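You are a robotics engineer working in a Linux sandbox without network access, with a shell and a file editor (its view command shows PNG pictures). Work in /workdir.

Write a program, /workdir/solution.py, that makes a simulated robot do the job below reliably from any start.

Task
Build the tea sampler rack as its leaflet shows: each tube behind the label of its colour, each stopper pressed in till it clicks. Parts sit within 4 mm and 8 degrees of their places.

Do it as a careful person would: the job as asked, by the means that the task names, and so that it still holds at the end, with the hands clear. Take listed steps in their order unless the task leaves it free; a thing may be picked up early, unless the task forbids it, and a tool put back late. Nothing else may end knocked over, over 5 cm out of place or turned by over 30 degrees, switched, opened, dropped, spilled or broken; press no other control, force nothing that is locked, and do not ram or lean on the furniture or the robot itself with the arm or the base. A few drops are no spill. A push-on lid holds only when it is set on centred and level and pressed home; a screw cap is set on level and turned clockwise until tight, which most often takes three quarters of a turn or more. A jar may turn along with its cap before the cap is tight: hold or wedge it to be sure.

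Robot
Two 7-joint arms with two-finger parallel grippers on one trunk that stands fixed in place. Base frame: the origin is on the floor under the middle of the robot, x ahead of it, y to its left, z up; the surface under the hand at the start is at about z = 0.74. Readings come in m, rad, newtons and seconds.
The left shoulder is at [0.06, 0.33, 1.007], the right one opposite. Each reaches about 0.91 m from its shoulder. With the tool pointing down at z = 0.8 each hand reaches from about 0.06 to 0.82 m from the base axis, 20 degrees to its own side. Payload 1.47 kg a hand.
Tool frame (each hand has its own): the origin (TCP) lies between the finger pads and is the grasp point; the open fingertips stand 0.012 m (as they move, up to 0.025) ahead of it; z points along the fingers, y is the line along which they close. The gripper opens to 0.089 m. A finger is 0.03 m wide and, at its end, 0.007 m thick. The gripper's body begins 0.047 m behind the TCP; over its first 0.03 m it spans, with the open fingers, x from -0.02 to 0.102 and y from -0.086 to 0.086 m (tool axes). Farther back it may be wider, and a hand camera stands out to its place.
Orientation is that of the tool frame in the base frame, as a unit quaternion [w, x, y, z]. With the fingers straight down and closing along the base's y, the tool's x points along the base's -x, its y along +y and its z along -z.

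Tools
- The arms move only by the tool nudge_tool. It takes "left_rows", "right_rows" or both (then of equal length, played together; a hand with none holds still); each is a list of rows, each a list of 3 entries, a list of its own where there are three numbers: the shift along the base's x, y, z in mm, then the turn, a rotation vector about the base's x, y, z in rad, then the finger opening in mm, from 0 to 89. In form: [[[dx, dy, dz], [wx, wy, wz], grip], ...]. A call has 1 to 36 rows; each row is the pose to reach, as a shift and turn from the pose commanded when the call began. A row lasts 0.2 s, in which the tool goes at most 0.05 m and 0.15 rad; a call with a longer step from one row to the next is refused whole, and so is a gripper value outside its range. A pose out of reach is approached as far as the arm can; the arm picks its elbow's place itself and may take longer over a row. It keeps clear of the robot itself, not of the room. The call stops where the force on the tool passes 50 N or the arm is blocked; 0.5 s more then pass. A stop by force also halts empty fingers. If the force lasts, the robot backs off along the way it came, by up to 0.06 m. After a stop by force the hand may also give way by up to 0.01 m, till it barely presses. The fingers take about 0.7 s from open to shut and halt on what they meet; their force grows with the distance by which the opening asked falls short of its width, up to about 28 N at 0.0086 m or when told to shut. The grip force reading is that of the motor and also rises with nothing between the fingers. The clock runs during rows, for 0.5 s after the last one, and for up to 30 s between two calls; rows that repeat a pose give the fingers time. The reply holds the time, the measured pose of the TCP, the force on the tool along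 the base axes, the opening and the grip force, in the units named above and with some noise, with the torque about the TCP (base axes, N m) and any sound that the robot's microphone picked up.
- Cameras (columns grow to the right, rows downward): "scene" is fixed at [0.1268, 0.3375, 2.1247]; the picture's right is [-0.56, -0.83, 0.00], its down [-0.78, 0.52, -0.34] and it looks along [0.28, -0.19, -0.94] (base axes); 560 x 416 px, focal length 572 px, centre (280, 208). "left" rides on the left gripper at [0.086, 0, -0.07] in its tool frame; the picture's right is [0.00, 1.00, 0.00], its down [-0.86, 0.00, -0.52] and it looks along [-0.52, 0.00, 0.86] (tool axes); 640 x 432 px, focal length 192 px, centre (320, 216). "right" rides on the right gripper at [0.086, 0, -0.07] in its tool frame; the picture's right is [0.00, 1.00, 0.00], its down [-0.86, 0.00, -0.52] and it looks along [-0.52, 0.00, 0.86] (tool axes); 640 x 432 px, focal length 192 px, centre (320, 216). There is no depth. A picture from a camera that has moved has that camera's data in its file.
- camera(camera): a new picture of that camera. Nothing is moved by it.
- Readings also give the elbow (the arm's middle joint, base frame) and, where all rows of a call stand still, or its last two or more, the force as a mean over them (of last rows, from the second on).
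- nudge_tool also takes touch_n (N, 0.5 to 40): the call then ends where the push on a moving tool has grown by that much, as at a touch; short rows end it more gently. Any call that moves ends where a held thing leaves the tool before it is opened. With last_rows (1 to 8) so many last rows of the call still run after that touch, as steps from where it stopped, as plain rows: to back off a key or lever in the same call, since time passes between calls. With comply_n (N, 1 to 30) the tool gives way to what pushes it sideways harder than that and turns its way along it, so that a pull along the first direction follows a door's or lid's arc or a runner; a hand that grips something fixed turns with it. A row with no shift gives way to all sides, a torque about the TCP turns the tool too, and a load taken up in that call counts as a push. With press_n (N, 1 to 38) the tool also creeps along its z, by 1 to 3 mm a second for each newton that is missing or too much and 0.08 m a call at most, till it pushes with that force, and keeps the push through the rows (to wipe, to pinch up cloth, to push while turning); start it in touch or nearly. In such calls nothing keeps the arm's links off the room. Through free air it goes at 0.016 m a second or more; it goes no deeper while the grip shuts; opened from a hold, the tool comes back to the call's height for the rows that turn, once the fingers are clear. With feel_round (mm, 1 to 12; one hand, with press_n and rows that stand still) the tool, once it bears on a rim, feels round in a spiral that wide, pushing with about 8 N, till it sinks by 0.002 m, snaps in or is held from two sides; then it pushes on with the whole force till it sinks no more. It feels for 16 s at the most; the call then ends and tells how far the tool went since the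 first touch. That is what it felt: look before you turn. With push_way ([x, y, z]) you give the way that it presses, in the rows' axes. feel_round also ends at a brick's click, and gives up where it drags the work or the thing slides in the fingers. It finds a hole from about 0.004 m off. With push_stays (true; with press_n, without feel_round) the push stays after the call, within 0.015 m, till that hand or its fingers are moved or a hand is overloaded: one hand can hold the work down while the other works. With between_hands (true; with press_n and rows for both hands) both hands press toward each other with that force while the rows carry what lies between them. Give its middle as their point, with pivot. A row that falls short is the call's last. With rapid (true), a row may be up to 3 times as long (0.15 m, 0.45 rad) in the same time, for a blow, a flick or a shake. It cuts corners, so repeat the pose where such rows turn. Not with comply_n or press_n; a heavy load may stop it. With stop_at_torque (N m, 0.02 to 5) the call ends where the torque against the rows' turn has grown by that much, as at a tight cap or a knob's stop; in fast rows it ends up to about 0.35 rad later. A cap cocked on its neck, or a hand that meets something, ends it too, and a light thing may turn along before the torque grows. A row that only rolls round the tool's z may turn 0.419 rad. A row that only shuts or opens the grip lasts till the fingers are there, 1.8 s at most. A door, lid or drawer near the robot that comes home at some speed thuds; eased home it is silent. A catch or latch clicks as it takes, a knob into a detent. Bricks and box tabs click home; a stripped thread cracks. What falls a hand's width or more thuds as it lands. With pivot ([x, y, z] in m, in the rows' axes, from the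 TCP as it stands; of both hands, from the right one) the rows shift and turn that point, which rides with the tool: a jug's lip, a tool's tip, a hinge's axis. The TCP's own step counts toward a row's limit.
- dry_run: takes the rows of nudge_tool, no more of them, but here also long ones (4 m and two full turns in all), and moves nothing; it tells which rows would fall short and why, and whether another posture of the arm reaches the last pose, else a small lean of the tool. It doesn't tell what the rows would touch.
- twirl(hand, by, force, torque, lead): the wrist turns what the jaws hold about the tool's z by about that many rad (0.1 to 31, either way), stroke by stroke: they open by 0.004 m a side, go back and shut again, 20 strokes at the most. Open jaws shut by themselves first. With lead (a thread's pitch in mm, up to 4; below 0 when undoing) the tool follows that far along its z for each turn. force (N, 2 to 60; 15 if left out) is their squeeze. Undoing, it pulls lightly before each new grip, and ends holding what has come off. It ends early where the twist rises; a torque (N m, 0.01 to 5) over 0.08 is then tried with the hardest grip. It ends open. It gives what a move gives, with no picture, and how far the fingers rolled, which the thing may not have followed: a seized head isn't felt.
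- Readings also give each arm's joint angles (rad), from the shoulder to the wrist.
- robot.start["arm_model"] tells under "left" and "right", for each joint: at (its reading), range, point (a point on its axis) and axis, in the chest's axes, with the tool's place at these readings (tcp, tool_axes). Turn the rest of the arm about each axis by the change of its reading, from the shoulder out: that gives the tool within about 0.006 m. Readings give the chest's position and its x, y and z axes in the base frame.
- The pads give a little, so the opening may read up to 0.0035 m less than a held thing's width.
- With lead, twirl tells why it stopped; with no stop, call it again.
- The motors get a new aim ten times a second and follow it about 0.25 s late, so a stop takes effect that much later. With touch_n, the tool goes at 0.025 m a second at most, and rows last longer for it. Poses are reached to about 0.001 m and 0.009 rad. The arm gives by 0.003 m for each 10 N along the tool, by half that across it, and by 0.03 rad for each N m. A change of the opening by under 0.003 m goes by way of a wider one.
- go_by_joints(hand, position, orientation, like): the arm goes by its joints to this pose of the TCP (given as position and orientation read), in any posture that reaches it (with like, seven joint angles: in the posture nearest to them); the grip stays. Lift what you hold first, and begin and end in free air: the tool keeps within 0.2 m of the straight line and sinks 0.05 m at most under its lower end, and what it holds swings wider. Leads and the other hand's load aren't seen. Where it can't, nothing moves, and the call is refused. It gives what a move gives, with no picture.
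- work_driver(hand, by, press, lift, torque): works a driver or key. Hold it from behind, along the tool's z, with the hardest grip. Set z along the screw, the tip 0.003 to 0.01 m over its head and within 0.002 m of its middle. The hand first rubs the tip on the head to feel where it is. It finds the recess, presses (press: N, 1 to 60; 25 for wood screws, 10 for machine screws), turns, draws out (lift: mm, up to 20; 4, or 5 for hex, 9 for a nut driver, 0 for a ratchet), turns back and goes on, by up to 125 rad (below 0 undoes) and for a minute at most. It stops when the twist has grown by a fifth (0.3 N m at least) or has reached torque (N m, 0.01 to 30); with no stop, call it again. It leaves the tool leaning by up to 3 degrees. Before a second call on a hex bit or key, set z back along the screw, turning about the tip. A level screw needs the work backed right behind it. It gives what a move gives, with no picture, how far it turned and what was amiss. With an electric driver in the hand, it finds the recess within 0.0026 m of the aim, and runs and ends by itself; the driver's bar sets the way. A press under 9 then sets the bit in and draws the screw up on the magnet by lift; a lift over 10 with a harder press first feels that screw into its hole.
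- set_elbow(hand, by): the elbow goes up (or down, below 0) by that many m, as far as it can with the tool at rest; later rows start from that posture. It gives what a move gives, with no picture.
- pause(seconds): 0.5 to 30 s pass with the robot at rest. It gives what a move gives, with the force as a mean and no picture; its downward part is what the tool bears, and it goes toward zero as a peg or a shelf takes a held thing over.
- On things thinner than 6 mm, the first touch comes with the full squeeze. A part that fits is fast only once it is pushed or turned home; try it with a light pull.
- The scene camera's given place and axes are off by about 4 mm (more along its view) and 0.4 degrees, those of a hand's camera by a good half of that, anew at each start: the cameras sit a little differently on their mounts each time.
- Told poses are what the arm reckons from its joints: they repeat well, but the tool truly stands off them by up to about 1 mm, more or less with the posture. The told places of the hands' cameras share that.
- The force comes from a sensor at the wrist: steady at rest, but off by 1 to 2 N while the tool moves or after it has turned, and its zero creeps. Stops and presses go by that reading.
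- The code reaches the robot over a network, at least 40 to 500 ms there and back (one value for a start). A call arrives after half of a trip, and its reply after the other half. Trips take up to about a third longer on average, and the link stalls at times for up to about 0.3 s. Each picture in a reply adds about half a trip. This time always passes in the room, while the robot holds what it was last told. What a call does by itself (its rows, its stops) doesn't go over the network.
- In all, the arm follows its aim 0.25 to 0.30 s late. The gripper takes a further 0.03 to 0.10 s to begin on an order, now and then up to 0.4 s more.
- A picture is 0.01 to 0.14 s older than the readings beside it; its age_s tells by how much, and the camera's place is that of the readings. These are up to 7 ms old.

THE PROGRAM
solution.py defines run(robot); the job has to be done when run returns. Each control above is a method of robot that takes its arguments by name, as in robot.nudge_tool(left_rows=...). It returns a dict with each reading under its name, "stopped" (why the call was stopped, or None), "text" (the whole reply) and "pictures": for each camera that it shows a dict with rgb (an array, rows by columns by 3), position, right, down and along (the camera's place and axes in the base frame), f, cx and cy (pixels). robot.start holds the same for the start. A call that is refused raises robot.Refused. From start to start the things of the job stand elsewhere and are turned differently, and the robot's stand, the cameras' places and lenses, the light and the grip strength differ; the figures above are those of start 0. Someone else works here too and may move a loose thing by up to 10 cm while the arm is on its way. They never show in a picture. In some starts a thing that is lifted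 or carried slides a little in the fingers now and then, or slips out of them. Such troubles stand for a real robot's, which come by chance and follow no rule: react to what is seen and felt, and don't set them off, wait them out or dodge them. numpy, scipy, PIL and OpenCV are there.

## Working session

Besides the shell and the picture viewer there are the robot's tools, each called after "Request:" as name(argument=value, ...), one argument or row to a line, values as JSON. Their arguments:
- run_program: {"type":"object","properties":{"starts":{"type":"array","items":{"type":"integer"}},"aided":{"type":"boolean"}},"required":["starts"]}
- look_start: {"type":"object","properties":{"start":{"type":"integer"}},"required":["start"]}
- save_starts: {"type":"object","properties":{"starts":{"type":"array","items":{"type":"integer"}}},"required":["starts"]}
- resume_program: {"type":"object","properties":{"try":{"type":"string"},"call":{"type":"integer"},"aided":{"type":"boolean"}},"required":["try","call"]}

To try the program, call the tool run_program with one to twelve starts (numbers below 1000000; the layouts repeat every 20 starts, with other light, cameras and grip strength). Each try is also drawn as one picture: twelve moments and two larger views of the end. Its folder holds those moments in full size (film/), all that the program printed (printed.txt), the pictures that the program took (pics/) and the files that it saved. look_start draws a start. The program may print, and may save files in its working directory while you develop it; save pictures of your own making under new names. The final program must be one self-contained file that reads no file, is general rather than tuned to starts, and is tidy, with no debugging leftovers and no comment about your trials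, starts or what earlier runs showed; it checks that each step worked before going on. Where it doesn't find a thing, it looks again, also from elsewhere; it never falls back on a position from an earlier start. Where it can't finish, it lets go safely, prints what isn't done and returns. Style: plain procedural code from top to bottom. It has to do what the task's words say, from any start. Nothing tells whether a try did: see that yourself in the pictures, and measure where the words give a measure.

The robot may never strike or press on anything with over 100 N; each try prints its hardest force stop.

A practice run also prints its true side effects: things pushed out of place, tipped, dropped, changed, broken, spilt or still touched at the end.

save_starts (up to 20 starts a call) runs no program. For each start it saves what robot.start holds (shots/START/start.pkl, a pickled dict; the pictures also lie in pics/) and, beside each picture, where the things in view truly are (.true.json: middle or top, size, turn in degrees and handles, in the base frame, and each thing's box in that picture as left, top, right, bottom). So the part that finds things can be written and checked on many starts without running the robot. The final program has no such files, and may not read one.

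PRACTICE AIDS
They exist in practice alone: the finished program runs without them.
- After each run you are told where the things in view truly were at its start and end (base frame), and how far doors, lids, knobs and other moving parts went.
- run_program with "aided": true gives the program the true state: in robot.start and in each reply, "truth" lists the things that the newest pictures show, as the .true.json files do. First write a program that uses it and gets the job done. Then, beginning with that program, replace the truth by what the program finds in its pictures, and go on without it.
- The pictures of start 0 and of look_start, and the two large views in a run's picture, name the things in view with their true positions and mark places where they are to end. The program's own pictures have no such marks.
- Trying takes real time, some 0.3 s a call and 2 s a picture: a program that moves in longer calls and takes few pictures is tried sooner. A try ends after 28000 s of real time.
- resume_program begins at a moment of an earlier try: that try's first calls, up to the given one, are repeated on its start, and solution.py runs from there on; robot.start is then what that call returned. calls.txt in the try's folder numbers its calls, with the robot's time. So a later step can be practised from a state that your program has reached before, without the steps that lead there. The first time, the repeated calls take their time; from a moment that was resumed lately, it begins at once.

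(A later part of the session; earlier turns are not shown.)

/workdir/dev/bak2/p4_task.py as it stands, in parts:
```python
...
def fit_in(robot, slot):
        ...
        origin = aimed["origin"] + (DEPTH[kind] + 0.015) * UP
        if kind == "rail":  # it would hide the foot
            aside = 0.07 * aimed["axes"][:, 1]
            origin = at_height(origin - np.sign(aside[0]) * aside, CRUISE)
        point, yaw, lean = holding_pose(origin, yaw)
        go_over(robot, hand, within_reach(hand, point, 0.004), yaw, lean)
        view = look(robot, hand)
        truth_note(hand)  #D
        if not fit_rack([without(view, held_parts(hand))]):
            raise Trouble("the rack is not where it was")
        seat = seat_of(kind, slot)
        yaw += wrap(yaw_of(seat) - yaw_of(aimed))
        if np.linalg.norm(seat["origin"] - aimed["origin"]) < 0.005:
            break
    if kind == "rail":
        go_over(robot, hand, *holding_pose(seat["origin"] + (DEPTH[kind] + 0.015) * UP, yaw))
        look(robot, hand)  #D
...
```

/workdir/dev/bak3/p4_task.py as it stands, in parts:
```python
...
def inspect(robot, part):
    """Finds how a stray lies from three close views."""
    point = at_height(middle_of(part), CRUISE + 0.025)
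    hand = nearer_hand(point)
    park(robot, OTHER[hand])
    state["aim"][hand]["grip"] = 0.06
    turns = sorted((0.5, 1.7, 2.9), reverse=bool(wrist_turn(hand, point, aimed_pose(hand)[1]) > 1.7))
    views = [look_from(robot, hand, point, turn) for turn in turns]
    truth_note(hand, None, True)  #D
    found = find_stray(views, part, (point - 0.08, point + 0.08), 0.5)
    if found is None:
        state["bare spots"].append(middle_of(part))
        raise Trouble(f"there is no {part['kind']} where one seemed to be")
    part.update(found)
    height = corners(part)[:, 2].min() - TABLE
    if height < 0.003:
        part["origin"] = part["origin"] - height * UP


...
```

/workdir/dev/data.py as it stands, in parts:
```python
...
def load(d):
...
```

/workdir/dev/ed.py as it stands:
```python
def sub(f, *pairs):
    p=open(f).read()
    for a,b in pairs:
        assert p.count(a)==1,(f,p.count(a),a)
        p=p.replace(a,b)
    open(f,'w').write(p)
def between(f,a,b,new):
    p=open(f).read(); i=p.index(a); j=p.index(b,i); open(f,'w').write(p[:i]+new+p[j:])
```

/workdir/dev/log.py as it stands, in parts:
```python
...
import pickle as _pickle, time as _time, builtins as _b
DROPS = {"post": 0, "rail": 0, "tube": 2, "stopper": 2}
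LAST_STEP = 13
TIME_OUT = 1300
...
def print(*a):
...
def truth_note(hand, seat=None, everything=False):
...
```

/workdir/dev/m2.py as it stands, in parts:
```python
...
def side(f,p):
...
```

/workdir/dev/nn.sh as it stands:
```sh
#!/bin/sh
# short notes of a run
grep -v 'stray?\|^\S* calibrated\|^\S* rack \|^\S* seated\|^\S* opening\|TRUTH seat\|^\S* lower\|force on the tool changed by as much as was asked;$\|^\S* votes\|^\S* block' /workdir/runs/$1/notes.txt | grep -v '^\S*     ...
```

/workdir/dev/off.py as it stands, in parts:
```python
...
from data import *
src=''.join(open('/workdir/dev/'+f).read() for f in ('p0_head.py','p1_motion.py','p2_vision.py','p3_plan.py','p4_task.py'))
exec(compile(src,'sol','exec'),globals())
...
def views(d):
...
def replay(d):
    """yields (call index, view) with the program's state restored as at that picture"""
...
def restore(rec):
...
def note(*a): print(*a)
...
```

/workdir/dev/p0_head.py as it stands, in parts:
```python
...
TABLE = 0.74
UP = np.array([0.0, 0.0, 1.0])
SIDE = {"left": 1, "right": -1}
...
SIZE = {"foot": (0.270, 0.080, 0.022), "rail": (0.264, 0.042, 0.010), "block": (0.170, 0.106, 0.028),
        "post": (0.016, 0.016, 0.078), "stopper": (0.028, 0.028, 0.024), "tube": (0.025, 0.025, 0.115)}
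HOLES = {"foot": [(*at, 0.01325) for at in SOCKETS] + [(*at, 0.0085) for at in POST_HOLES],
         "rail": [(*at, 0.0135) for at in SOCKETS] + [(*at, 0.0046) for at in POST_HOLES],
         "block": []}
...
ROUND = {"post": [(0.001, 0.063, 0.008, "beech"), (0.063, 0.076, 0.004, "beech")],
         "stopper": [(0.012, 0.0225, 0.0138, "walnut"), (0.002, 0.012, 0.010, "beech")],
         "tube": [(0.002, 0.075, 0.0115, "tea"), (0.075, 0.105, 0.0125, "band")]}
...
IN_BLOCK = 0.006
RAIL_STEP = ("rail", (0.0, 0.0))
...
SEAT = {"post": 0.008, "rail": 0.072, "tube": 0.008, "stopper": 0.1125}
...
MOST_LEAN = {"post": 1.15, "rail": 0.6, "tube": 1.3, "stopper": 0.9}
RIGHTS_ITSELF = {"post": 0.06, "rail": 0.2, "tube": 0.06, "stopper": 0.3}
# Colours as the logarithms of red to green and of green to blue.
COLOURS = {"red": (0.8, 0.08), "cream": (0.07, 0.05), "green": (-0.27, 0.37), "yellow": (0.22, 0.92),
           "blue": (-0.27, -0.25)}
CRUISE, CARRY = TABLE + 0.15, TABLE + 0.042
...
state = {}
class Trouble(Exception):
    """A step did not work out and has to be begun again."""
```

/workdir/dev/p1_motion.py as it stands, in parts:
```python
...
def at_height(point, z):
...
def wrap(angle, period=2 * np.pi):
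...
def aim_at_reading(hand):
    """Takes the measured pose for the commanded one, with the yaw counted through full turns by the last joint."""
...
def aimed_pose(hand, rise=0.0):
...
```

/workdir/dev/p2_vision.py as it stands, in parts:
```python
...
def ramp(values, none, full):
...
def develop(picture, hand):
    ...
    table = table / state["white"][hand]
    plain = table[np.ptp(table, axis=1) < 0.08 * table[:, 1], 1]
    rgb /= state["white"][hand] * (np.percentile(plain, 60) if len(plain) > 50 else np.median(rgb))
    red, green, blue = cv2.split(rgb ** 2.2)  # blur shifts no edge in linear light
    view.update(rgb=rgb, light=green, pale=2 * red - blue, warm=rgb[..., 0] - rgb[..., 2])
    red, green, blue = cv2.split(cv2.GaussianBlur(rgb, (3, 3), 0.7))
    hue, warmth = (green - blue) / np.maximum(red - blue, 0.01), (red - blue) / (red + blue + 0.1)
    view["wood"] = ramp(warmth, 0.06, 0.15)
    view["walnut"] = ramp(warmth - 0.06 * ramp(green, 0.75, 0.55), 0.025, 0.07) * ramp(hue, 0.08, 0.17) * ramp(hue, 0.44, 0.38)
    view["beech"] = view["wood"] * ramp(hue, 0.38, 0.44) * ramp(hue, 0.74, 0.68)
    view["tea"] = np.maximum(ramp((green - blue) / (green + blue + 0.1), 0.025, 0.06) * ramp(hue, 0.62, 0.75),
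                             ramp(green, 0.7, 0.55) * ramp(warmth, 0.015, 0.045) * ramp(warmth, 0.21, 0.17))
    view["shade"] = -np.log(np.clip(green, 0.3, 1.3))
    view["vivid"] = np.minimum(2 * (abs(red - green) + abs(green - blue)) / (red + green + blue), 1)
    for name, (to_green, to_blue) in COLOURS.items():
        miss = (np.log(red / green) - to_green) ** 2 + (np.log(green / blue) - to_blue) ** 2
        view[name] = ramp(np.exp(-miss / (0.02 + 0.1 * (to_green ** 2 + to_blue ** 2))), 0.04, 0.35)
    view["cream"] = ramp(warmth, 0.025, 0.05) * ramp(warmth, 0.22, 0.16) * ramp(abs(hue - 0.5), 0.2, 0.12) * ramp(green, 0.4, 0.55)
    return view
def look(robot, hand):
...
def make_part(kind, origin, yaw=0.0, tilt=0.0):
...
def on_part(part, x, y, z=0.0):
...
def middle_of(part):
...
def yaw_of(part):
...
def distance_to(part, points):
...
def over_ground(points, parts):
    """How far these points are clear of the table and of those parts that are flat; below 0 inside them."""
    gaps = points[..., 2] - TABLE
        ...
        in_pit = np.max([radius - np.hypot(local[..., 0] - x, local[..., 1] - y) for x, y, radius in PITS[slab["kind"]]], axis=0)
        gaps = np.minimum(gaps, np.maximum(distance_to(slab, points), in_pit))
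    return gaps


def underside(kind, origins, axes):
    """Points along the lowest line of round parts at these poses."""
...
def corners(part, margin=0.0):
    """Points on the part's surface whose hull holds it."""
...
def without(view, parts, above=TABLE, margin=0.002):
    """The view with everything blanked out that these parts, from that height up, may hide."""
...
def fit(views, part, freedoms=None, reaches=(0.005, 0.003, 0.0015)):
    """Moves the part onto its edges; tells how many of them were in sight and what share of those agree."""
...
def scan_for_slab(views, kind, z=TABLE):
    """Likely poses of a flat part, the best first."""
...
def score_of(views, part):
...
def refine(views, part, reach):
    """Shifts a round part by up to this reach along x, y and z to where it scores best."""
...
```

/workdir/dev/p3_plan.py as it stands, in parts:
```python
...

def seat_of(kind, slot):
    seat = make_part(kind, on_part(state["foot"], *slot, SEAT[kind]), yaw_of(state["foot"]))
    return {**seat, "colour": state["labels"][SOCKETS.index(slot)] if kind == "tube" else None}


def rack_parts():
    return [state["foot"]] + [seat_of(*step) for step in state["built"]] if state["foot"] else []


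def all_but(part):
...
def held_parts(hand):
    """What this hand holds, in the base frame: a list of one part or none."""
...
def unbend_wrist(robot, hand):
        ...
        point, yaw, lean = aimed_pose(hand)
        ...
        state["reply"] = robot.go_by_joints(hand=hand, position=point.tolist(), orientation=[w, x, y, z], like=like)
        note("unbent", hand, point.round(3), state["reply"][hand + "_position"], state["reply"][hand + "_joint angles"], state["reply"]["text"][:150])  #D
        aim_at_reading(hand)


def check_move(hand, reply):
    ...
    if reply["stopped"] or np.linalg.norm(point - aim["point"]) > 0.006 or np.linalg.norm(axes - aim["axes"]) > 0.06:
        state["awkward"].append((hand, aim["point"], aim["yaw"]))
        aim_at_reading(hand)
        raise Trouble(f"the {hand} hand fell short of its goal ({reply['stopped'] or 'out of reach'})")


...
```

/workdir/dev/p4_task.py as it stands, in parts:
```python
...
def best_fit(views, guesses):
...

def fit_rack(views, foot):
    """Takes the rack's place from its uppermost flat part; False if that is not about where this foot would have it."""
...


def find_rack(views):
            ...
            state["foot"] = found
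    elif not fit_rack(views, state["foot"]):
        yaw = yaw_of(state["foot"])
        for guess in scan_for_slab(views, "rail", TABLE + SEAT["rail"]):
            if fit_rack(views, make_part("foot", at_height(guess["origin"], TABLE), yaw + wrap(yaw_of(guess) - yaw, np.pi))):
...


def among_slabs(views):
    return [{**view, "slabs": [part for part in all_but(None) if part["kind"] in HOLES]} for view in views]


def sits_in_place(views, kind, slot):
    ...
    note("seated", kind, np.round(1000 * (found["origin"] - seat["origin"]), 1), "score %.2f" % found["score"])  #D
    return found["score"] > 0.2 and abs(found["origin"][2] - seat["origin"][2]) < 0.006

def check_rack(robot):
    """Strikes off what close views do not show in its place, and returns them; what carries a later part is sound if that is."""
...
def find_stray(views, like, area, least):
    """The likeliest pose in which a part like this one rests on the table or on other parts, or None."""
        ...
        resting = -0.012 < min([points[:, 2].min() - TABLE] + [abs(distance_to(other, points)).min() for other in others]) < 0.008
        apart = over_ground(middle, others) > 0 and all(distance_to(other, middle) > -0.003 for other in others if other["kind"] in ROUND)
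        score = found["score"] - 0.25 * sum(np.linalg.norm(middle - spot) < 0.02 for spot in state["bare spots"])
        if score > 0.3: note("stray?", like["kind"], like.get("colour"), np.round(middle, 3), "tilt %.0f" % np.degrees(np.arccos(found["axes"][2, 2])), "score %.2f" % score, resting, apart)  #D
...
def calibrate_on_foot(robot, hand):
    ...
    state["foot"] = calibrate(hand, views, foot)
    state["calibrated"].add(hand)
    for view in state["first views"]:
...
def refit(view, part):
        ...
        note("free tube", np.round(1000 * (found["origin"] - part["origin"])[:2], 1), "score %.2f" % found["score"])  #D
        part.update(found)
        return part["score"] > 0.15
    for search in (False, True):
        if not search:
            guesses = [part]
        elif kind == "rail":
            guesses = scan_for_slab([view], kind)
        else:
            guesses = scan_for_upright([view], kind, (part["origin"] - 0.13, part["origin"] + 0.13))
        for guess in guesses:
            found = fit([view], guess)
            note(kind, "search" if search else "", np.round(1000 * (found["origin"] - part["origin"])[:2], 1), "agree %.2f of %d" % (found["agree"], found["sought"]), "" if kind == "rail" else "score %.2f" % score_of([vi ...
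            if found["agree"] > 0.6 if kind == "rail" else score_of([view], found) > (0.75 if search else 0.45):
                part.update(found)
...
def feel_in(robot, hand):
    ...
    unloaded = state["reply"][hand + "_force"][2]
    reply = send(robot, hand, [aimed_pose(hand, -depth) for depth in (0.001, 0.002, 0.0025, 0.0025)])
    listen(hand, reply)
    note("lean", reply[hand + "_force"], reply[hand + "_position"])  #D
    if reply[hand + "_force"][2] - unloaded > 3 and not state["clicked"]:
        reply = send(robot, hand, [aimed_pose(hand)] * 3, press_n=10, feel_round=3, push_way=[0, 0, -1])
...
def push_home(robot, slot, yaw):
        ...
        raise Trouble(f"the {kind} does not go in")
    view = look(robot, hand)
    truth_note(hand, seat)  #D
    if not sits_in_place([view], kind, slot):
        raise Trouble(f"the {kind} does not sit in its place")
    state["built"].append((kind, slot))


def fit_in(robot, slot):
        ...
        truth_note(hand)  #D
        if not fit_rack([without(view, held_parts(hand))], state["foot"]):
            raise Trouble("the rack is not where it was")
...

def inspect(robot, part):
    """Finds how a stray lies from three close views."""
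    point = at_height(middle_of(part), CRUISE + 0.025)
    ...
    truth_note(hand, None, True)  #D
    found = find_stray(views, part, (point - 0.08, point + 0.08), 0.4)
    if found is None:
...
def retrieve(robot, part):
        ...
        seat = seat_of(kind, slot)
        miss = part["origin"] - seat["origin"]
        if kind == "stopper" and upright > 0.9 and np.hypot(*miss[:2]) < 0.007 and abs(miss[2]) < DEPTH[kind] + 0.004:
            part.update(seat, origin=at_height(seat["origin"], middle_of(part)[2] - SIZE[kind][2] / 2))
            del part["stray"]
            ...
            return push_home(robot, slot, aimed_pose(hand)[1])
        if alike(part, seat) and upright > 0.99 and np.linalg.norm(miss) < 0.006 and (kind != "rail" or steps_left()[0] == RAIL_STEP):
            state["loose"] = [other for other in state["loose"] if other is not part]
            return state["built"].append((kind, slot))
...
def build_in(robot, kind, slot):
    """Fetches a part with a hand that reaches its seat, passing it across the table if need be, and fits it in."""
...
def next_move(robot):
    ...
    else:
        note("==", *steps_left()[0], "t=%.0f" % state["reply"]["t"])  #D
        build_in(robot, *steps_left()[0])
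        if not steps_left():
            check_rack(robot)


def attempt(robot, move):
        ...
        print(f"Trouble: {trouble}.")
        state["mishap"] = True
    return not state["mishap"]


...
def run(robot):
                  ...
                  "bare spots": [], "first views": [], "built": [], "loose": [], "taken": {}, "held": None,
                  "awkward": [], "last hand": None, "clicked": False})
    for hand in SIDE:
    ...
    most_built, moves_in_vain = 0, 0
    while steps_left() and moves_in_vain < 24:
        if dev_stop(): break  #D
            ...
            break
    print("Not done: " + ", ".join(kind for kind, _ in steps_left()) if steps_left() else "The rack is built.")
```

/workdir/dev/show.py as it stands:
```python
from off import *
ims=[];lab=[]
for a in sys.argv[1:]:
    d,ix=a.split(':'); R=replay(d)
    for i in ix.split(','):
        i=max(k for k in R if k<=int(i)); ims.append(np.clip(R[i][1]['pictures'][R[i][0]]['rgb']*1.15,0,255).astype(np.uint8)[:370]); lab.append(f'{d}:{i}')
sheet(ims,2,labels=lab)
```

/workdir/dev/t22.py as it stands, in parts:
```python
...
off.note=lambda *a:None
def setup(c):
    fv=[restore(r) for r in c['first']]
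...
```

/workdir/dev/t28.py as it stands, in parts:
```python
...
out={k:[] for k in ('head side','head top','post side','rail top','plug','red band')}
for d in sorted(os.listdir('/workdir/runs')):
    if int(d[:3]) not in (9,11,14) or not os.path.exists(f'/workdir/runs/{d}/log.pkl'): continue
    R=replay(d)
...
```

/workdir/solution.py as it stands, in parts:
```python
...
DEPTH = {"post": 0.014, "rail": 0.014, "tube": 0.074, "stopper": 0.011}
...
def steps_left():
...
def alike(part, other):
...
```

```bash
cd /workdir/dev; python3 - <<'E'
from ed import *
sub('p2_vision.py',
('''    view["walnut"] = ramp(warmth - 0.06 * ramp(green, 0.75, 0.55), 0.025, 0.07) * ramp(hue, 0.08, 0.17) * ramp(hue, 0.44, 0.38)
    view["beech"] = view["wood"] * ramp(hue, 0.38, 0.44) * ramp(hue, 0.74, 0.68)
''','''    tint = (1.04 * green - blue) / np.maximum(red - blue, 0.01)  # the table is greenish; this hue is the same under glare
    view["walnut"] = ramp(warmth - 0.06 * ramp(green, 0.75, 0.55), 0.02, 0.06) * ramp(tint, 0.15, 0.25) * ramp(tint, 0.52, 0.45)
    view["beech"] = view["wood"] * ramp(tint, 0.45, 0.52) * ramp(tint, 0.81, 0.75)
'''),
('''        gaps = np.minimum(gaps, np.maximum(distance_to(slab, points), in_pit))
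''','''        in_pit = np.minimum(in_pit, points[..., 2] - TABLE - IN_BLOCK)
        gaps = np.minimum(gaps, np.maximum(distance_to(slab, points), in_pit))
'''))
sub('p0_head.py',('''RIGHTS_ITSELF = {"post": 0.06, "rail": 0.2, "tube": 0.06, "stopper": 0.3}
''','''RIGHTS_ITSELF = {"post": 0.06, "rail": 0.2, "tube": 0.06, "stopper": 0.3}
# The tilt of a round part that lies on its side.
LYING = {"post": np.pi / 2, "tube": np.pi / 2, "stopper": 1.19}
'''))
sub('p3_plan.py',
('''def seat_of(kind, slot):
    seat = make_part(kind, on_part(state["foot"], *slot, SEAT[kind]), yaw_of(state["foot"]))
''','''def seat_of(kind, slot, foot=None):
    foot = foot or state["foot"]
    seat = make_part(kind, on_part(foot, *slot, SEAT[kind]), yaw_of(foot))
'''),
('''def rack_parts():
    return [state["foot"]] + [seat_of(*step) for step in state["built"]] if state["foot"] else []
''','''def rack_parts(foot=None):
    foot = foot or state["foot"]
    return [foot] + [seat_of(*step, foot) for step in state["built"]] if foot else []
'''),
('''        state["awkward"].append((hand, aim["point"], aim["yaw"]))
        aim_at_reading(hand)
''','''        aim_at_reading(hand)
'''))
between('p4_task.py','def fit_rack(','def among_slabs','''def fit_rack(views, other_feet=()):
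    """Takes the rack's place from its uppermost flat part; False if that is not where it was, nor over one of these feet."""
    fits = []
    for foot in [state["foot"], *other_feet]:
        guide = [part for part in rack_parts(foot) if part["kind"] in HOLES][-1]
        top = guide["origin"][2] + SIZE[guide["kind"]][2]
        fits.append(fit([without(view, rack_parts(foot), top) for view in views], guide))
    found = max(fits, key=lambda part: part["agree"] * part["sought"])
    note("rack", guide["kind"], np.round(1000 * (found["origin"] - state["foot"]["origin"])[:2], 1), "%.2f deg" % np.degrees(wrap(yaw_of(found) - yaw_of(state["foot"]))), "agree %.2f of %d" % (found["agree"], found["sought"]), len(fits))  #D
    if found["agree"] > 0.5:
        state["foot"] = make_part("foot", at_height(found["origin"], TABLE), yaw_of(found))
    return found["agree"] > 0.5


def find_rack(views):
    if RAIL_STEP not in state["built"]:
        found = best_fit(views, scan_for_slab(views, "foot"))
        if found is None and state["foot"] is None:
            raise Trouble("the rack's foot is not to be seen")
        if state["foot"] is None or (found and found["agree"] > 0.55):
            state["foot"] = found
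    elif not fit_rack(views):
        yaw = yaw_of(state["foot"])
        feet = [make_part("foot", at_height(guess["origin"], TABLE), yaw + wrap(yaw_of(guess) - yaw, np.pi))
                for guess in scan_for_slab(views, "rail", TABLE + SEAT["rail"])]
        fit_rack(views, [foot for foot in feet if np.linalg.norm(foot["origin"] - state["foot"]["origin"]) < 0.12])


''')
sub('p4_task.py',
('''    fit_rack(views, state["foot"])
    for kind, slot in state["built"][::-1]:
''','''    if not fit_rack(views) and any(kind == "tube" for kind, _ in state["built"]):
        raise Trouble("the rack is not where it was")
    for kind, slot in state["built"][::-1]:
'''),
('''fit_rack([without(view, held_parts(hand))], state["foot"])''','''fit_rack([without(view, held_parts(hand))])'''),
('''        apart = over_ground(middle, others) > 0 and all(distance_to(other, middle) > -0.003 for other in others if other["kind"] in ROUND)
''','''        spine = on_part(found, 0, 0, np.linspace(*ROUND[like["kind"]][0][:2], 9)) if like["kind"] in ROUND else middle
        apart = over_ground(middle, others) > 0 and all(distance_to(other, spine).min() > -0.004 for other in others if other["kind"] in ROUND)
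'''),
('''for depth in (0.001, 0.002, 0.0025, 0.0025)])''','''for depth in (0.001, 0.002, 0.003, 0.004, 0.004)])'''),
('''- unloaded > 3 and''','''- unloaded > 6 and'''),
('''    view = look(robot, hand)
    truth_note(hand, seat)  #D
    if not sits_in_place([view], kind, slot):
        raise Trouble(f"the {kind} does not sit in its place")
    state["built"].append((kind, slot))
''','''    view = look(robot, hand)
    truth_note(hand, seat)  #D
    seen = sits_in_place([view], kind, slot)
    state["built"].append((kind, slot))
    if not seen:
        raise Trouble(f"the {kind} needs a closer look")
'''),
('''    part.update(found)
    if part["kind"] in ROUND:
        if abs(part["axes"][2, 2]) < 0.09:
            part.update(make_part(part["kind"], at_height(part["origin"], middle_of(part)[2]), yaw_of(part), np.pi / 2))
        height = over_ground(underside(part["kind"], part["origin"], part["axes"][:, 2]), all_but(part)).min()
    else:
        height = over_ground(corners(part), all_but(part)).min()
    if height < 0.006:
        part["origin"] = part["origin"] - height * UP
''','''    part.update(found)
    settle(part)
'''),
('''def inspect(robot, part):''','''def settle(part):
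    """Rids a pose of the errors that the part could not rest with: it bears on the ground, and is tilted only by what it leans on."""
    kind, others, lowest = part["kind"], all_but(part), corners(part)
    if kind in ROUND:
        tilt = np.arccos(part["axes"][2, 2])
        resting = min((0.0, LYING[kind], np.pi), key=lambda angle: abs(angle - tilt))
        if abs(resting - tilt) < 0.09 or min(distance_to(other, lowest).min() for other in others) > 0.006:
            height = np.mean(ROUND[kind][0][:2])
            pivot = on_part(part, 0, 0, height)
            part.update(make_part(kind, pivot, yaw_of(part), resting))
            part["origin"] = on_part(part, 0, 0, -height)
        lowest = underside(kind, part["origin"], part["axes"][:, 2])
    gap = over_ground(lowest, others).min()
    if gap < 0.006:
        part["origin"] = part["origin"] - gap * UP


def inspect(robot, part):'''),
('''        state["mishap"] = True
    return''','''        state["mishap"] = True
        state["awkward"] += [(hand, *aimed_pose(hand)[:2]) for hand in SIDE]
    return'''))
E
cat > t29.py <<'E'
# refit stats for standing stoppers / posts under the hand, and for empty places
from off import *
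import os,off
off.note=lambda *a:None
pos=[];neg=[];seat=[]
for d in sorted(os.listdir('/workdir/runs')):
    if int(d[:3]) not in (9,11,13,14) or not os.path.exists(f'/workdir/runs/{d}/log.pkl'): continue
    R=replay(d); seen=set()
    for i,rec in R.items():
        if 'state' not in rec[1] or not rec[1].get('truth') or len(rec[1]['state']['calibrated'])<2 or rec[1]['state']['held']: continue
        P=np.array(rec[2][rec[0]+'_position'])
        ts=[t for t in rec[1]['truth'] if t['name'].split()[-1] in('stopper','post') and t['tilt']<2 and np.hypot(*(P-t['centre'])[:2])<0.007 and P[2]-t['centre'][2]<0.1]
        if not ts: continue
        t=ts[0]; k=t['name'].split()[-1]; key=(tuple(t['centre']),round(P[2],2))
        if key in seen: continue
        seen.add(key); v=restore(rec); part=make_part(k,np.array(t['centre'])-SIZE[k][2]/2*UP)
        if part['origin'][2]>0.745:
            f=refine(among_slabs([v]),part,(0.003,0.003,0.009)); seat.append((k,round(f['score'],2),round(1000*(f['origin']-part['origin'])[2],1),d,i)); continue
        v=without(v,[o for o in all_but(None) if o['kind'] in (k,'foot','block','tube') and np.linalg.norm(o['origin']-part['origin'])>0.02])
        f=fit([v],part); pos.append((k,round(float(score_of([v],f)),2),round(f['agree'],2),d,i))
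        for s in ([.035,0,0],[-.035,0,0],[0,.04,0],[0,-.04,0]):
            g={**part,'origin':part['origin']+s}
            if min(np.hypot(*(g['origin']-u['centre'])[:2]) for u in rec[1]['truth'])<0.025: continue
            f=fit([v],g); neg.append((k,round(float(score_of([v],f)),2),round(f['agree'],2),f['sought'],d,i))
for k in ('stopper','post'):
    a=[p[1:] for p in pos if p[0]==k]; print(k,len(a),'low score',sorted(a)[:6],'\nlow agree',sorted(a,key=lambda x:x[1])[:4])
    a=[p[1:] for p in neg if p[0]==k]; print(' neg',len(a),sorted(a)[-3:],sorted(a,key=lambda x:x[1])[-5:])
    a=[p[1:] for p in seat if p[0]==k]; print(' seat',len(a),sorted(a)[:5],sorted(a,key=lambda x:abs(x[1]))[-4:])
E
timeout 570 python3 t29.py | sed 's/np.float64(\([-0-9.]*\))/\1/g; s/np.int64(\([0-9]*\))/\1/g'
```

```text
stopper 117 low score [(0.42, 0.81, '009_start10', 93), (0.55, 0.9, '011_start17', 206), (0.6, 0.88, '014_start16', 259), (0.64, 0.88, '014_start16', 221), (0.69, 0.86, '014_start8', 158), (0.73, 0.93, '014_start16', 422)] 
low agree [(0.82, 0.75, '009_start13', 75), (0.84, 0.77, '009_start13', 66), (0.42, 0.81, '009_start10', 93), (0.83, 0.81, '009_start9', 82)]
 neg 452 [(0.0, 0.5, 20, '009_start10', 66), (0.0, 0.54, 59, '011_start6', 152), (0.0, 0.57, 30, '011_start6', 194)] [(0.0, 0.49, 37, '009_start14', 86), (0.0, 0.49, 55, '011_start6', 209), (0.0, 0.5, 20, '009_start10', 66), (0.0, 0.54, 59, '011_start6', 152), (0.0, 0.57, 30, '011_start6', 194)]
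 seat 27 [(0.36, -3.8, '011_start16', 309), (0.78, 0.6, '011_start16', 224), (0.84, -2.4, '011_start16', 307), (0.86, -1.6, '011_start17', 186), (0.86, -0.2, '011_start5', 194)] [(1.0, -4.1, '011_start7', 240), (1.0, -4.1, '011_start7', 255), (1.0, -4.6, '011_start7', 210), (1.0, -4.8, '011_start7', 225)]
post 104 low score [(0.84, 1.0, '011_start16', 28), (0.84, 1.0, '014_start16', 27), (0.87, 1.0, '009_start14', 39), (0.88, 1.0, '011_start17', 26), (0.91, 0.91, '009_start12', 39), (0.91, 1.0, '014_start3', 28)] 
low agree [(1.0, 0.7, '009_start13', 39), (1.0, 0.77, '013_start13', 30), (0.98, 0.79, '014_start9', 53), (0.94, 0.81, '011_start9', 46)]
 neg 394 [(0.11, 0.53, 103, '013_start0', 55), (0.11, 0.57, 96, '011_start9', 29), (0.14, 0.46, 101, '013_start0', 29)] [(0.1, 0.53, 96, '009_start9', 41), (0.11, 0.53, 103, '013_start0', 55), (0.05, 0.55, 98, '011_start1', 30), (0.1, 0.56, 100, '011_start6', 30), (0.11, 0.57, 96, '011_start9', 29)]
 seat 32 [(0.89, -4.2, '014_start9', 69), (0.89, -1.6, '014_start3', 175), (0.91, -2.8, '014_start3', 57), (0.92, -4.5, '011_start9', 62), (0.92, 0.5, '014_start3', 84)] [(0.89, -4.2, '014_start9', 69), (0.94, -4.3, '011_start5', 41), (1.0, -4.5, '011_start7', 57), (0.92, -4.5, '011_start9', 62)]
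```

```bash
cd /workdir/dev; python3 - <<'E'
from ed import *
sub('p4_task.py',('(0.75 if search else 0.45)','(0.75 if search else 0.3)'),
('abs(found["origin"][2] - seat["origin"][2]) < 0.006','found["origin"][2] - seat["origin"][2] < 0.005'))
E
python3 cases2.py c014.pkl '014_start16' '014_start9' '014_start3' '011_start16'; (timeout 500 python3 t22.py c014.pkl inspect 0 2 > ../tmp/a.txt &  timeout 500 python3 t22.py c014.pkl inspect 1 2 > ../tmp/b.txt; wait); sort -k1,1 -k2,2n ../tmp/a.txt ../tmp/b.txt | cut -c1-150
```

```text
87 49
16 195 stopper 1 | ['1.00 o0.00 g-0 e1 t60/68'] | [] 3.3s
16 216 stopper 1 | ['1.00 o0.00 g3 e2 t10/0'] | [] 2.2s
16 235 stopper 1 | ['1.00 o0.00 g2 e3 t13/0'] | [] 2.0s
16 254 stopper 1 | ['1.00 o0.00 g3 e4 t15/0'] | ['0.14 o0.00 g129 [ 0.35 -0.36  0.88]'] 2.6s
16 273 stopper 1 | ['1.00 o0.00 g3 e4 t17/0'] | [] 2.6s
16 293 stopper 1 | ['1.00 o0.00 g2 e4 t20/0'] | ['0.75 o0.00 g20 [ 0.4  -0.3   0.77]'] 2.0s
16 312 stopper 1 | ['1.00 o0.00 g1 e4 t30/0'] | [] 2.3s
16 345 stopper 2 | ['0.94 o0.00 g1 e1 t13/0'] | ['0.63 o0.00 g20 [ 0.33 -0.2   0.77]', '0.27 o0.00 g61 [ 0.34 -0.19  0.81]'] 5.5s
16 373 stopper 2 | ['0.94 o0.00 g-1 e2 t14/0'] | ['0.25 o0.00 g58 [ 0.34 -0.19  0.81]'] 6.0s
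16 394 stopper 1 | ['1.00 o0.00 g0 e1 t65/68'] | ['0.54 o0.00 g23 [ 0.36 -0.22  0.78]'] 3.8s
16 417 stopper 1 | ['1.00 o0.00 g3 e3 t11/0'] | ['0.66 o0.00 g22 [ 0.4  -0.12  0.78]'] 2.8s
16 438 stopper 1 | ['1.00 o0.00 g3 e4 t16/0'] | ['0.72 o0.00 g21 [0.48 0.02 0.78]', '0.08 o0.00 g29 [0.38 0.08 0.87]'] 4.4s
16 445 stopper 1 | ['1.00 o0.00 g3 e5 t18/0'] | [] 2.2s
16 471 tube 0 | [] | ['0.08 o0.00 g47 [ 0.18 -0.03  0.8 ]'] 0.7s
16 492 tube 5 | ['0.75 o0.00 g5 e5 t176/0'] | ['0.27 o0.00 g1 [0.34 0.01 0.79]', '-0.37 o0.45 g-0 [0.38 0.07 0.82]'] 7.1s
3 81 post 1 | ['0.99 o0.00 g-1 e9 t178/0'] | ['-0.20 o0.33 g-1 [ 0.33 -0.05  0.8 ]'] 3.1s
3 137 post 1 | ['0.78 o0.00 g-0 e1 t90/90'] | [] 5.2s
3 239 tube 1 | ['0.27 o0.01 g-1 e9 t106/90'] | ['0.21 o0.06 g10 [ 0.6  -0.05  0.78]', '0.17 o0.10 g6 [ 0.6  -0.05  0.78]'] 15.0s
3 289 tube 0 | [] | ['0.22 o0.01 g9 [0.4  0.04 0.83]', '0.17 o0.05 g71 [0.48 0.13 0.94]'] 8.0s
3 334 tube 0 | [] | ['0.24 o0.00 g119 [0.62 0.36 0.93]', '0.13 o0.03 g32 [0.64 0.39 0.83]'] 9.1s
3 367 tube 0 | [] | ['0.41 o0.00 g8 [0.5  0.34 0.83]', '0.33 o0.00 g24 [0.51 0.32 0.84]'] 5.4s
3 400 tube 0 | [] | ['0.43 o0.00 g27 [0.56 0.32 0.85]', '0.40 o0.00 g9 [0.51 0.35 0.83]'] 10.9s
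9 117 tube 1 | ['0.85 o0.00 g-0 e1 t89/90'] | ['0.22 o0.00 g-1 [0.39 0.19 0.79]', '0.22 o0.00 g71 [0.36 0.2  0.86]'] 10.9s
9 175 tube 1 | ['0.70 o0.03 g1 e1 t1/0'] | ['0.25 o0.00 g14 [0.4  0.21 0.8 ]', '0.25 o0.00 g74 [0.42 0.19 0.86]'] 9.3s
9 284 tube 0 | [] | ['0.19 o0.08 g84 [0.83 0.46 0.86]', '0.15 o0.15 g23 [0.78 0.49 0.82]'] 14.2s
9 350 tube 0 | [] | ['0.31 o0.00 g136 [0.44 0.31 0.96]', '0.16 o0.00 g15 [0.47 0.39 0.81]'] 3.9sTraceback (most recent call last):
  File "/workdir/dev/t22.py", line 33, in <module>
    m=middle_of(f); cyl=ROUND[like['kind']][0]
                        ~~~~~^^^^^^^^^^^^^^
KeyError: 'rail'
Traceback (most recent call last):
  File "/workdir/dev/t22.py", line 33, in <module>
    m=middle_of(f); cyl=ROUND[like['kind']][0]
                        ~~~~~^^^^^^^^^^^^^^
KeyError: 'rail'
```

```bash
cd /workdir/dev; ./nn.sh 014_start9 150 | sed -n '/== tube/,$p' | grep -v 'place \|^\S* stopper  \[' | head -60
```

```text
[85] == tube (-0.084, 0.0) t=195
[88] pick tube left turn 1.07 lean 0.00 cost 0.16
[92] DEV DROP tube red row 15 of 28
[93]    t=214.1 heard=None stopped=DEV DROP
[93] PRINT Trouble: the tube slipped out of the fingers.
[111] survey  [('tube', 'red', [0.439, 0.161], 0.78, 'S')]
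[117] TRUTH [('le tube', [0.399, 0.201, 0.753], 90)]
[121] stray score 0.75
[121] pick tube right turn 1.83 lean -0.30 cost 2.20
[124] stray score 0.33
[126] PRINT Trouble: the tube slipped out of the fingers.
[143] survey  [('tube', 'red', [0.437, 0.159], 0.82, 'S')]
[149] TRUTH [('le tube', [0.397, 0.199, 0.753], 90)]
[154] stray score 0.76
[154] pick tube right turn 1.80 lean -0.30 cost 2.16
[157] stray score 0.29
[159] set down tube [0.412 0.185 0.835] turn 3.07 lean 1.27 cost 1.14
[163] TRUTH held tube [-1.7 -0.2  1.1] tilt 0 thought 0
[175] TRUTH [('le tube', [0.42, 0.199, 0.797], 0)]
[175] == tube (-0.084, 0.0) t=470
[178] free tube [ 0.1 -0.3] score 0.76
[178] pick tube left turn 1.55 lean 0.00 cost 0.07
[180] free tube [0.1 0.7] score 0.94
[185] TRUTH held tube [ 0.7  0.  -0.3] tilt 0 thought 0
[188] lean [-0.1, 2.4, 0.4]
[192] == tube (-0.042, 0.0) t=514
[195] pick tube left turn 0.92 lean 0.00 cost 0.11
[199] DEV DROP tube cream row 21 of 30
[200]    t=535.5 heard=None stopped=DEV DROP
[200] PRINT Trouble: the tube slipped out of the fingers.
[218] survey 
[218] == tube (-0.042, 0.0) t=568
[218] PRINT Trouble: no loose tube is to be seen.
[236] survey  [('tube', 'cream', [0.494, 0.361], 0.22, 'S')]
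[242] TRUTH [('le tube', [0.259, 0.14, 0.035], 114), ('le tube', [0.462, 0.395, 0.803], 0), ('g block', [0.468, 0.354, 0.754], 0)]
[244] stray score 0.00
[244] PRINT Trouble: the tube is not where it was.
[261] survey 
[261] == tube (-0.042, 0.0) t=717
[261] PRINT Trouble: no loose tube is to be seen.
[278] survey  [('tube', 'cream', [0.798, 0.56], 0.23, 'S')]
[284] TRUTH [('le tube', [0.262, 0.146, 0.013], 90)]
[284] PRINT Trouble: there is no tube where one seemed to be.
[301] survey 
[301] == tube (-0.042, 0.0) t=869
[301] PRINT Trouble: no loose tube is to be seen.
[318] survey  [('tube', 'cream', [0.292, -0.032], 0.37, 'S')]
[325] TRUTH [('le tube', [0.262, 0.146, 0.013], 90)]
[325] PRINT Trouble: there is no tube where one seemed to be.
[341] survey  [('tube', 'cream', [0.443, 0.405], 0.26, 'S')]
[350] TRUTH [('le tube', [0.262, 0.146, 0.013], 90)]
[350] PRINT Trouble: there is no tube where one seemed to be.
[369] survey 
[369] == tube (-0.042, 0.0) t=1101
[369] PRINT Trouble: no loose tube is to be seen.
[386] survey  [('tube', 'cream', [0.765, 0.333], 0.24, 'S')]
[392] TRUTH [('le tube', [0.262, 0.146, 0.013], 90)]
[392] PRINT Trouble: there is no tube where one seemed to be.
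[409] survey 
[409] == tube (-0.042, 0.0) t=1250
```

```bash
cd /workdir/dev; python3 calls.py 014_start9 121 127 | cut -c1-260;  python3 calls.py 014_start9 154 160 | cut -c1-260; python3 show.py 014_start9:124,157,92,199
```

```text
121 camera right
122 set_elbow right 0  {'by': 0.15} -> [0.3697, 0.2259, 0.8283] [0.2, 0.4, 0.1] 0.0448  [('t', '315.1'), ('right hand out of reach, approached as far as the ', 'row 1')]
123 nudge_tool right 15 [[0.0, 0.0, -59.0], [0.0, 0.0, 0.0], 45.0] {'touch_n': 5} -> [0.37, 0.2256, 0.7692] [0.0, -0.2, 0.3] 0.0448  [('t', '318.9'), ("right joints allow a turn about the tool's z of", '[4.538, -2.269]')]
124 camera right
125 nudge_tool right 1 [[0.0, 0.0, 0.0], [0.0, -0.0, 0.0], 0.0] {} -> [0.3688, 0.2258, 0.7699] [0.0, -0.1, 0.1] 0.0244  [('t', '320.8'), ("right joints allow a turn about the tool's z of", '[4.538, -2.269]')]
126 nudge_tool right 4 [[0.0, 0.0, 40.0], [0.0, 0.0, 0.0], 0.0] {} -> [0.3691, 0.2263, 0.8096] [-0.4, 0.0, 0.1] 0.0  [('t', '322.4'), ("right joints allow a turn about the tool's z of", '[4.538, -2.269]')]
127 nudge_tool right 1 [[0.0, 0.0, 0.0], [0.0, 0.0, 0.0], 14.0] {} -> [0.3691, 0.2254, 0.8095] [-0.1, 0.1, -0.1] 0.0141  [('t', '323.5'), ("right joints allow a turn about the tool's z of", '[4.538, -2.269]')]
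154 camera right
155 set_elbow right 0  {'by': 0.15} -> [0.3657, 0.2229, 0.8284] [-0.1, -0.2, 0.0] 0.0448  [('t', '425.6'), ('right hand out of reach, approached as far as the ', 'row 1')]
156 nudge_tool right 15 [[0.0, 0.0, -59.0], [0.0, 0.0, 0.0], 45.0] {'touch_n': 5} -> [0.3662, 0.2226, 0.769] [-0.2, 0.1, 0.1] 0.0448  [('t', '429.3'), ("right joints allow a turn about the tool's z of", '[4.712, -1.92]')]
157 camera right
158 nudge_tool right 1 [[0.0, 0.0, 0.0], [0.0, 0.0, 0.0], 0.0] {} -> [0.3662, 0.2226, 0.7694] [-0.2, 0.0, -0.2] 0.0244  [('t', '431.0'), ("right joints allow a turn about the tool's z of", '[4.712, -1.92]')]
159 nudge_tool right 4 [[0.0, 0.0, 40.0], [0.0, 0.0, 0.0], 0.0] {} -> [0.3659, 0.2227, 0.809] [-0.2, -0.2, -0.4] 0.0244  [('t', '432.6'), ("right joints allow a turn about the tool's z of", '[4.712, -1.92]')]
160 nudge_tool right 14 [[45.44, -40.49, 39.93], [0.0, 0.0, -1.36], 0.0] {} -> [0.4115, 0.182, 0.8488] [1.0, -0.5, -0.4] 0.0244  [('t', '436.6'), ("right joints allow a turn about the tool's z of", '[3.491, -2.967]')]
```

View /workdir/tmp/m.png

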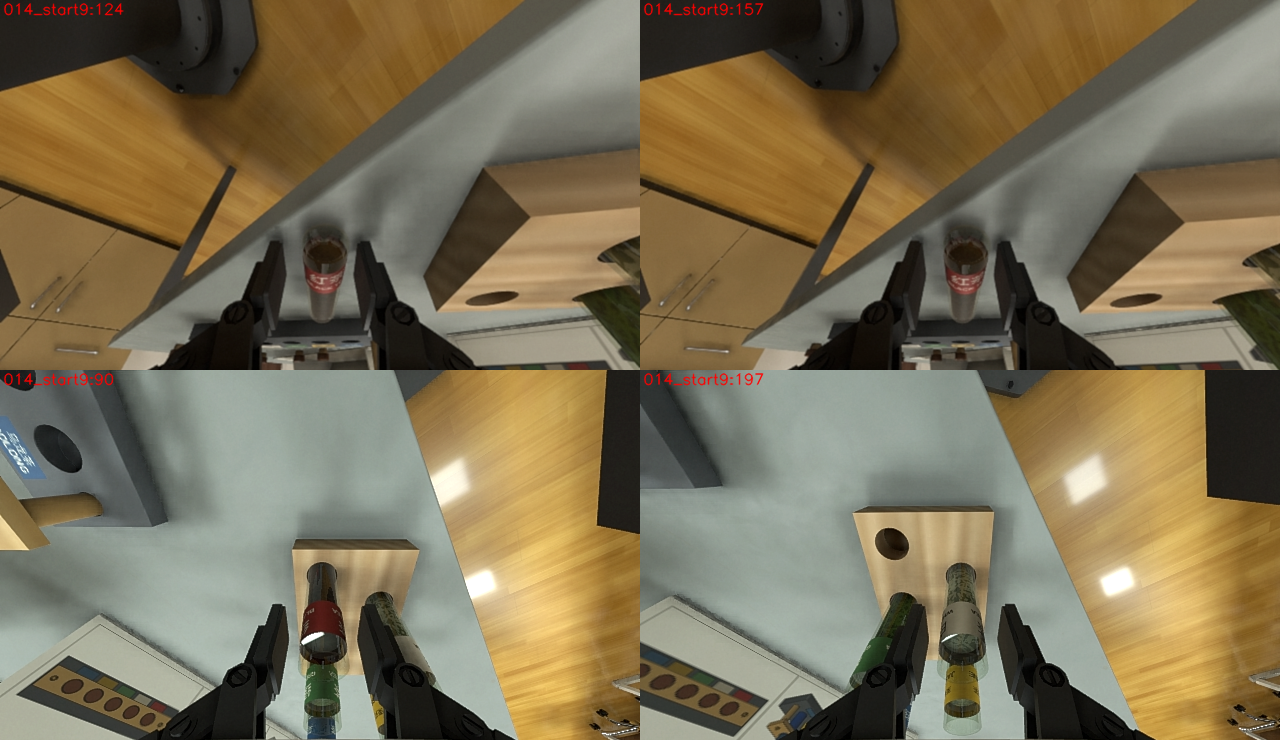

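```bash
cd /workdir/dev; cat > t30.py <<'E'
from off import *
import off, time
src=open('t22.py').read(); exec(src[src.index('def setup'):src.index('seen=set()')])
C=pickle.load(open(sys.argv[1],'rb')); off.note=lambda *a:None
for c in [c for c in C if c['what']=='inspect'][int(sys.argv[2])::2]:
    s=[p for p in c['after']['loose'] if 'stray' in p]
    if not s or s[0]['kind']!='stopper': continue
    vs,strays=setup(c); s=s[0]; pt=middle_of(s)
    f=find_stray(vs,s,(pt-0.08,pt+0.08),0.5)
    if f is None: print(c['run'],c['i'],'none',[(t['centre'],t['tilt']) for t in strays]); continue
    def rep(f):
        t=min(strays,key=lambda t:np.linalg.norm(middle_of(f)-t['centre'])); return 'e%.1f t%.0f/%d'%(1000*np.linalg.norm(middle_of(f)-t['centre']),np.degrees(np.arccos(f['axes'][2,2])),t['tilt'])
    g=fit(vs,f,np.eye(6),(0.004,0.003,0.002,0.0015)); h=dict(g); settle(h); k=dict(f); settle(k)
    print(c['run'],c['i'],'%.2f'%f['score'],rep(f),'| fit',rep(g),'%.2f'%g['agree'],'| settled',rep(h),'| only settled',rep(k),flush=True)
E
(timeout 500 python3 t30.py c014.pkl 0 > ../tmp/a.txt &  timeout 500 python3 t30.py c014.pkl 1 > ../tmp/b.txt; wait); sort -k1,1 -k2,2n ../tmp/a.txt ../tmp/b.txt | cut -c1-150
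```

```text
011_start16 326 0.97 e2.6 t15/0 | fit e1.4 t6/0 0.80 | settled e1.4 t6/0 | only settled e2.6 t15/0
011_start16 341 0.99 e2.1 t8/0 | fit e1.1 t1/0 0.81 | settled e1.0 t0/0 | only settled e2.1 t8/0
014_start16 195 1.00 e0.6 t60/68 | fit e0.9 t63/68 0.90 | settled e0.8 t68/68 | only settled e0.5 t68/68
014_start16 216 1.00 e2.5 t10/0 | fit e4.0 t19/0 0.78 | settled e2.4 t0/0 | only settled e2.5 t0/0
014_start16 235 1.00 e3.1 t13/0 | fit e3.6 t19/0 0.81 | settled e2.4 t0/0 | only settled e2.1 t0/0
014_start16 254 1.00 e3.6 t15/0 | fit e3.9 t24/0 0.74 | settled e2.6 t0/0 | only settled e2.2 t0/0
014_start16 273 1.00 e3.9 t17/0 | fit e2.7 t14/0 0.88 | settled e2.5 t0/0 | only settled e2.3 t0/0
014_start16 293 1.00 e3.9 t20/0 | fit e4.1 t22/0 0.80 | settled e2.4 t0/0 | only settled e2.4 t0/0
014_start16 312 1.00 e4.4 t30/0 | fit e3.1 t16/0 0.90 | settled e2.6 t0/0 | only settled e2.3 t0/0
014_start16 345 0.94 e1.4 t13/0 | fit e3.6 t21/0 0.78 | settled e2.6 t0/0 | only settled e2.4 t0/0
014_start16 373 0.94 e1.6 t14/0 | fit e3.4 t20/0 0.85 | settled e2.6 t0/0 | only settled e2.4 t0/0
014_start16 394 1.00 e0.6 t65/68 | fit e1.1 t65/68 0.91 | settled e0.9 t68/68 | only settled e0.4 t68/68
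014_start16 417 1.00 e3.1 t11/0 | fit e3.1 t13/0 0.83 | settled e2.8 t0/0 | only settled e2.1 t0/0
014_start16 438 1.00 e3.8 t16/0 | fit e2.6 t16/0 0.87 | settled e2.1 tnan/0 | only settled e2.1 t0/0
014_start16 445 1.00 e4.7 t18/0 | fit e3.2 t19/0 0.82 | settled e2.5 t0/0 | only settled e2.3 t0/0/workdir/dev/t30.py:12: RuntimeWarning: invalid value encountered in arccos
  t=min(strays,key=lambda t:np.linalg.norm(middle_of(f)-t['centre'])); return 'e%.1f t%.0f/%d'%(1000*np.linalg.norm(middle_of(f)-t['centre']),np.degrees(np.arccos(f['axes'][2,2])),t['tilt'])
```

```bash
cd /workdir/dev; python3 - <<'E'
from ed import *
sub('p4_task.py',
('''        tilt = np.arccos(part["axes"][2, 2])
        resting = min((0.0, LYING[kind], np.pi), key=lambda angle: abs(angle - tilt))
''','''        tilt = np.arccos(np.clip(part["axes"][2, 2], -1, 1))
        resting = 0.0 if tilt < 0.75 else LYING[kind] if tilt < 2.3 else np.pi
'''),
('''    """Finds how a stray lies from three close views."""''','''    """Finds how a stray lies from three close views, and returns those."""'''),
('(point - 0.08, point + 0.08), 0.4)','(point - 0.08, point + 0.08), 0.5)'),
('''    settle(part)
''','''    settle(part)
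    return views
'''),
('''    inspect(robot, part)
    kind,''','''    views = inspect(robot, part)
    kind,'''),
('''        miss = part["origin"] - seat["origin"]
        if kind == "stopper" and upright > 0.9 and np.hypot(*miss[:2]) < 0.007 and abs(miss[2]) < DEPTH[kind] + 0.004:
''','''        miss = middle_of(part) - middle_of(seat)
        if not alike(part, seat) or np.hypot(*miss[:2]) > 0.007 or abs(miss[2]) > 0.016:
            continue
        if kind == "stopper" and upright > 0.8:
'''),
('''        if alike(part, seat) and upright > 0.99 and np.linalg.norm(miss) < 0.006 and (kind != "rail" or steps_left()[0] == RAIL_STEP):
''','''        if kind != "stopper" and (kind != "rail" or steps_left()[0] == RAIL_STEP) and sits_in_place(views, kind, slot):
'''))
sub('log.py',('"tube": 2, "stopper": 2','"tube": 0, "stopper": 0'))
E
./build.sh; cat build.sh; python3 -m pyflakes ../solution.py 2>/dev/null | head
```

```text
1647 ../solution.py
#!/bin/sh
cd /workdir/dev
if [ "$1" = final ]; then cat p0_head.py p1_motion.py p2_vision.py p3_plan.py p4_task.py | grep -v '#D$' > ../solution.py
else cat p0_head.py p1_motion.py p2_vision.py p3_plan.py p4_task.py log.py > ../solution.py; fi
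python3 -m py_compile ../solution.py && (python3 -m pyflakes ../solution.py 2>/dev/null; wc -l ../solution.py)
```

```bash
cd /workdir/dev; python3 - <<'E'
from ed import *
sub('p4_task.py',
('''    else:
        note("==", *steps_left()[0], "t=%.0f" % state["reply"]["t"])  #D
        build_in(robot, *steps_left()[0])
        if not steps_left():
            check_rack(robot)
''','''    elif steps_left():
        note("==", *steps_left()[0], "t=%.0f" % state["reply"]["t"])  #D
        build_in(robot, *steps_left()[0])
    else:
        check_rack(robot)
        state["done"] = not steps_left()
'''),
('"clicked": False})','"clicked": False, "done": False})'),
('while steps_left() and moves_in_vain','while not state["done"] and moves_in_vain'),
('''    print("Not done: " + ", ".join(kind for kind, _ in steps_left()) if steps_left() else "The rack is built.")''',
'''    print("The rack is built." if state["done"] else "Not done: " + ", ".join([kind for kind, _ in steps_left()] + ["last check."]))'''))
sub('log.py',('LAST_STEP = 13','LAST_STEP = 14'))
E
./build.sh
```

```text
1648 ../solution.py
```

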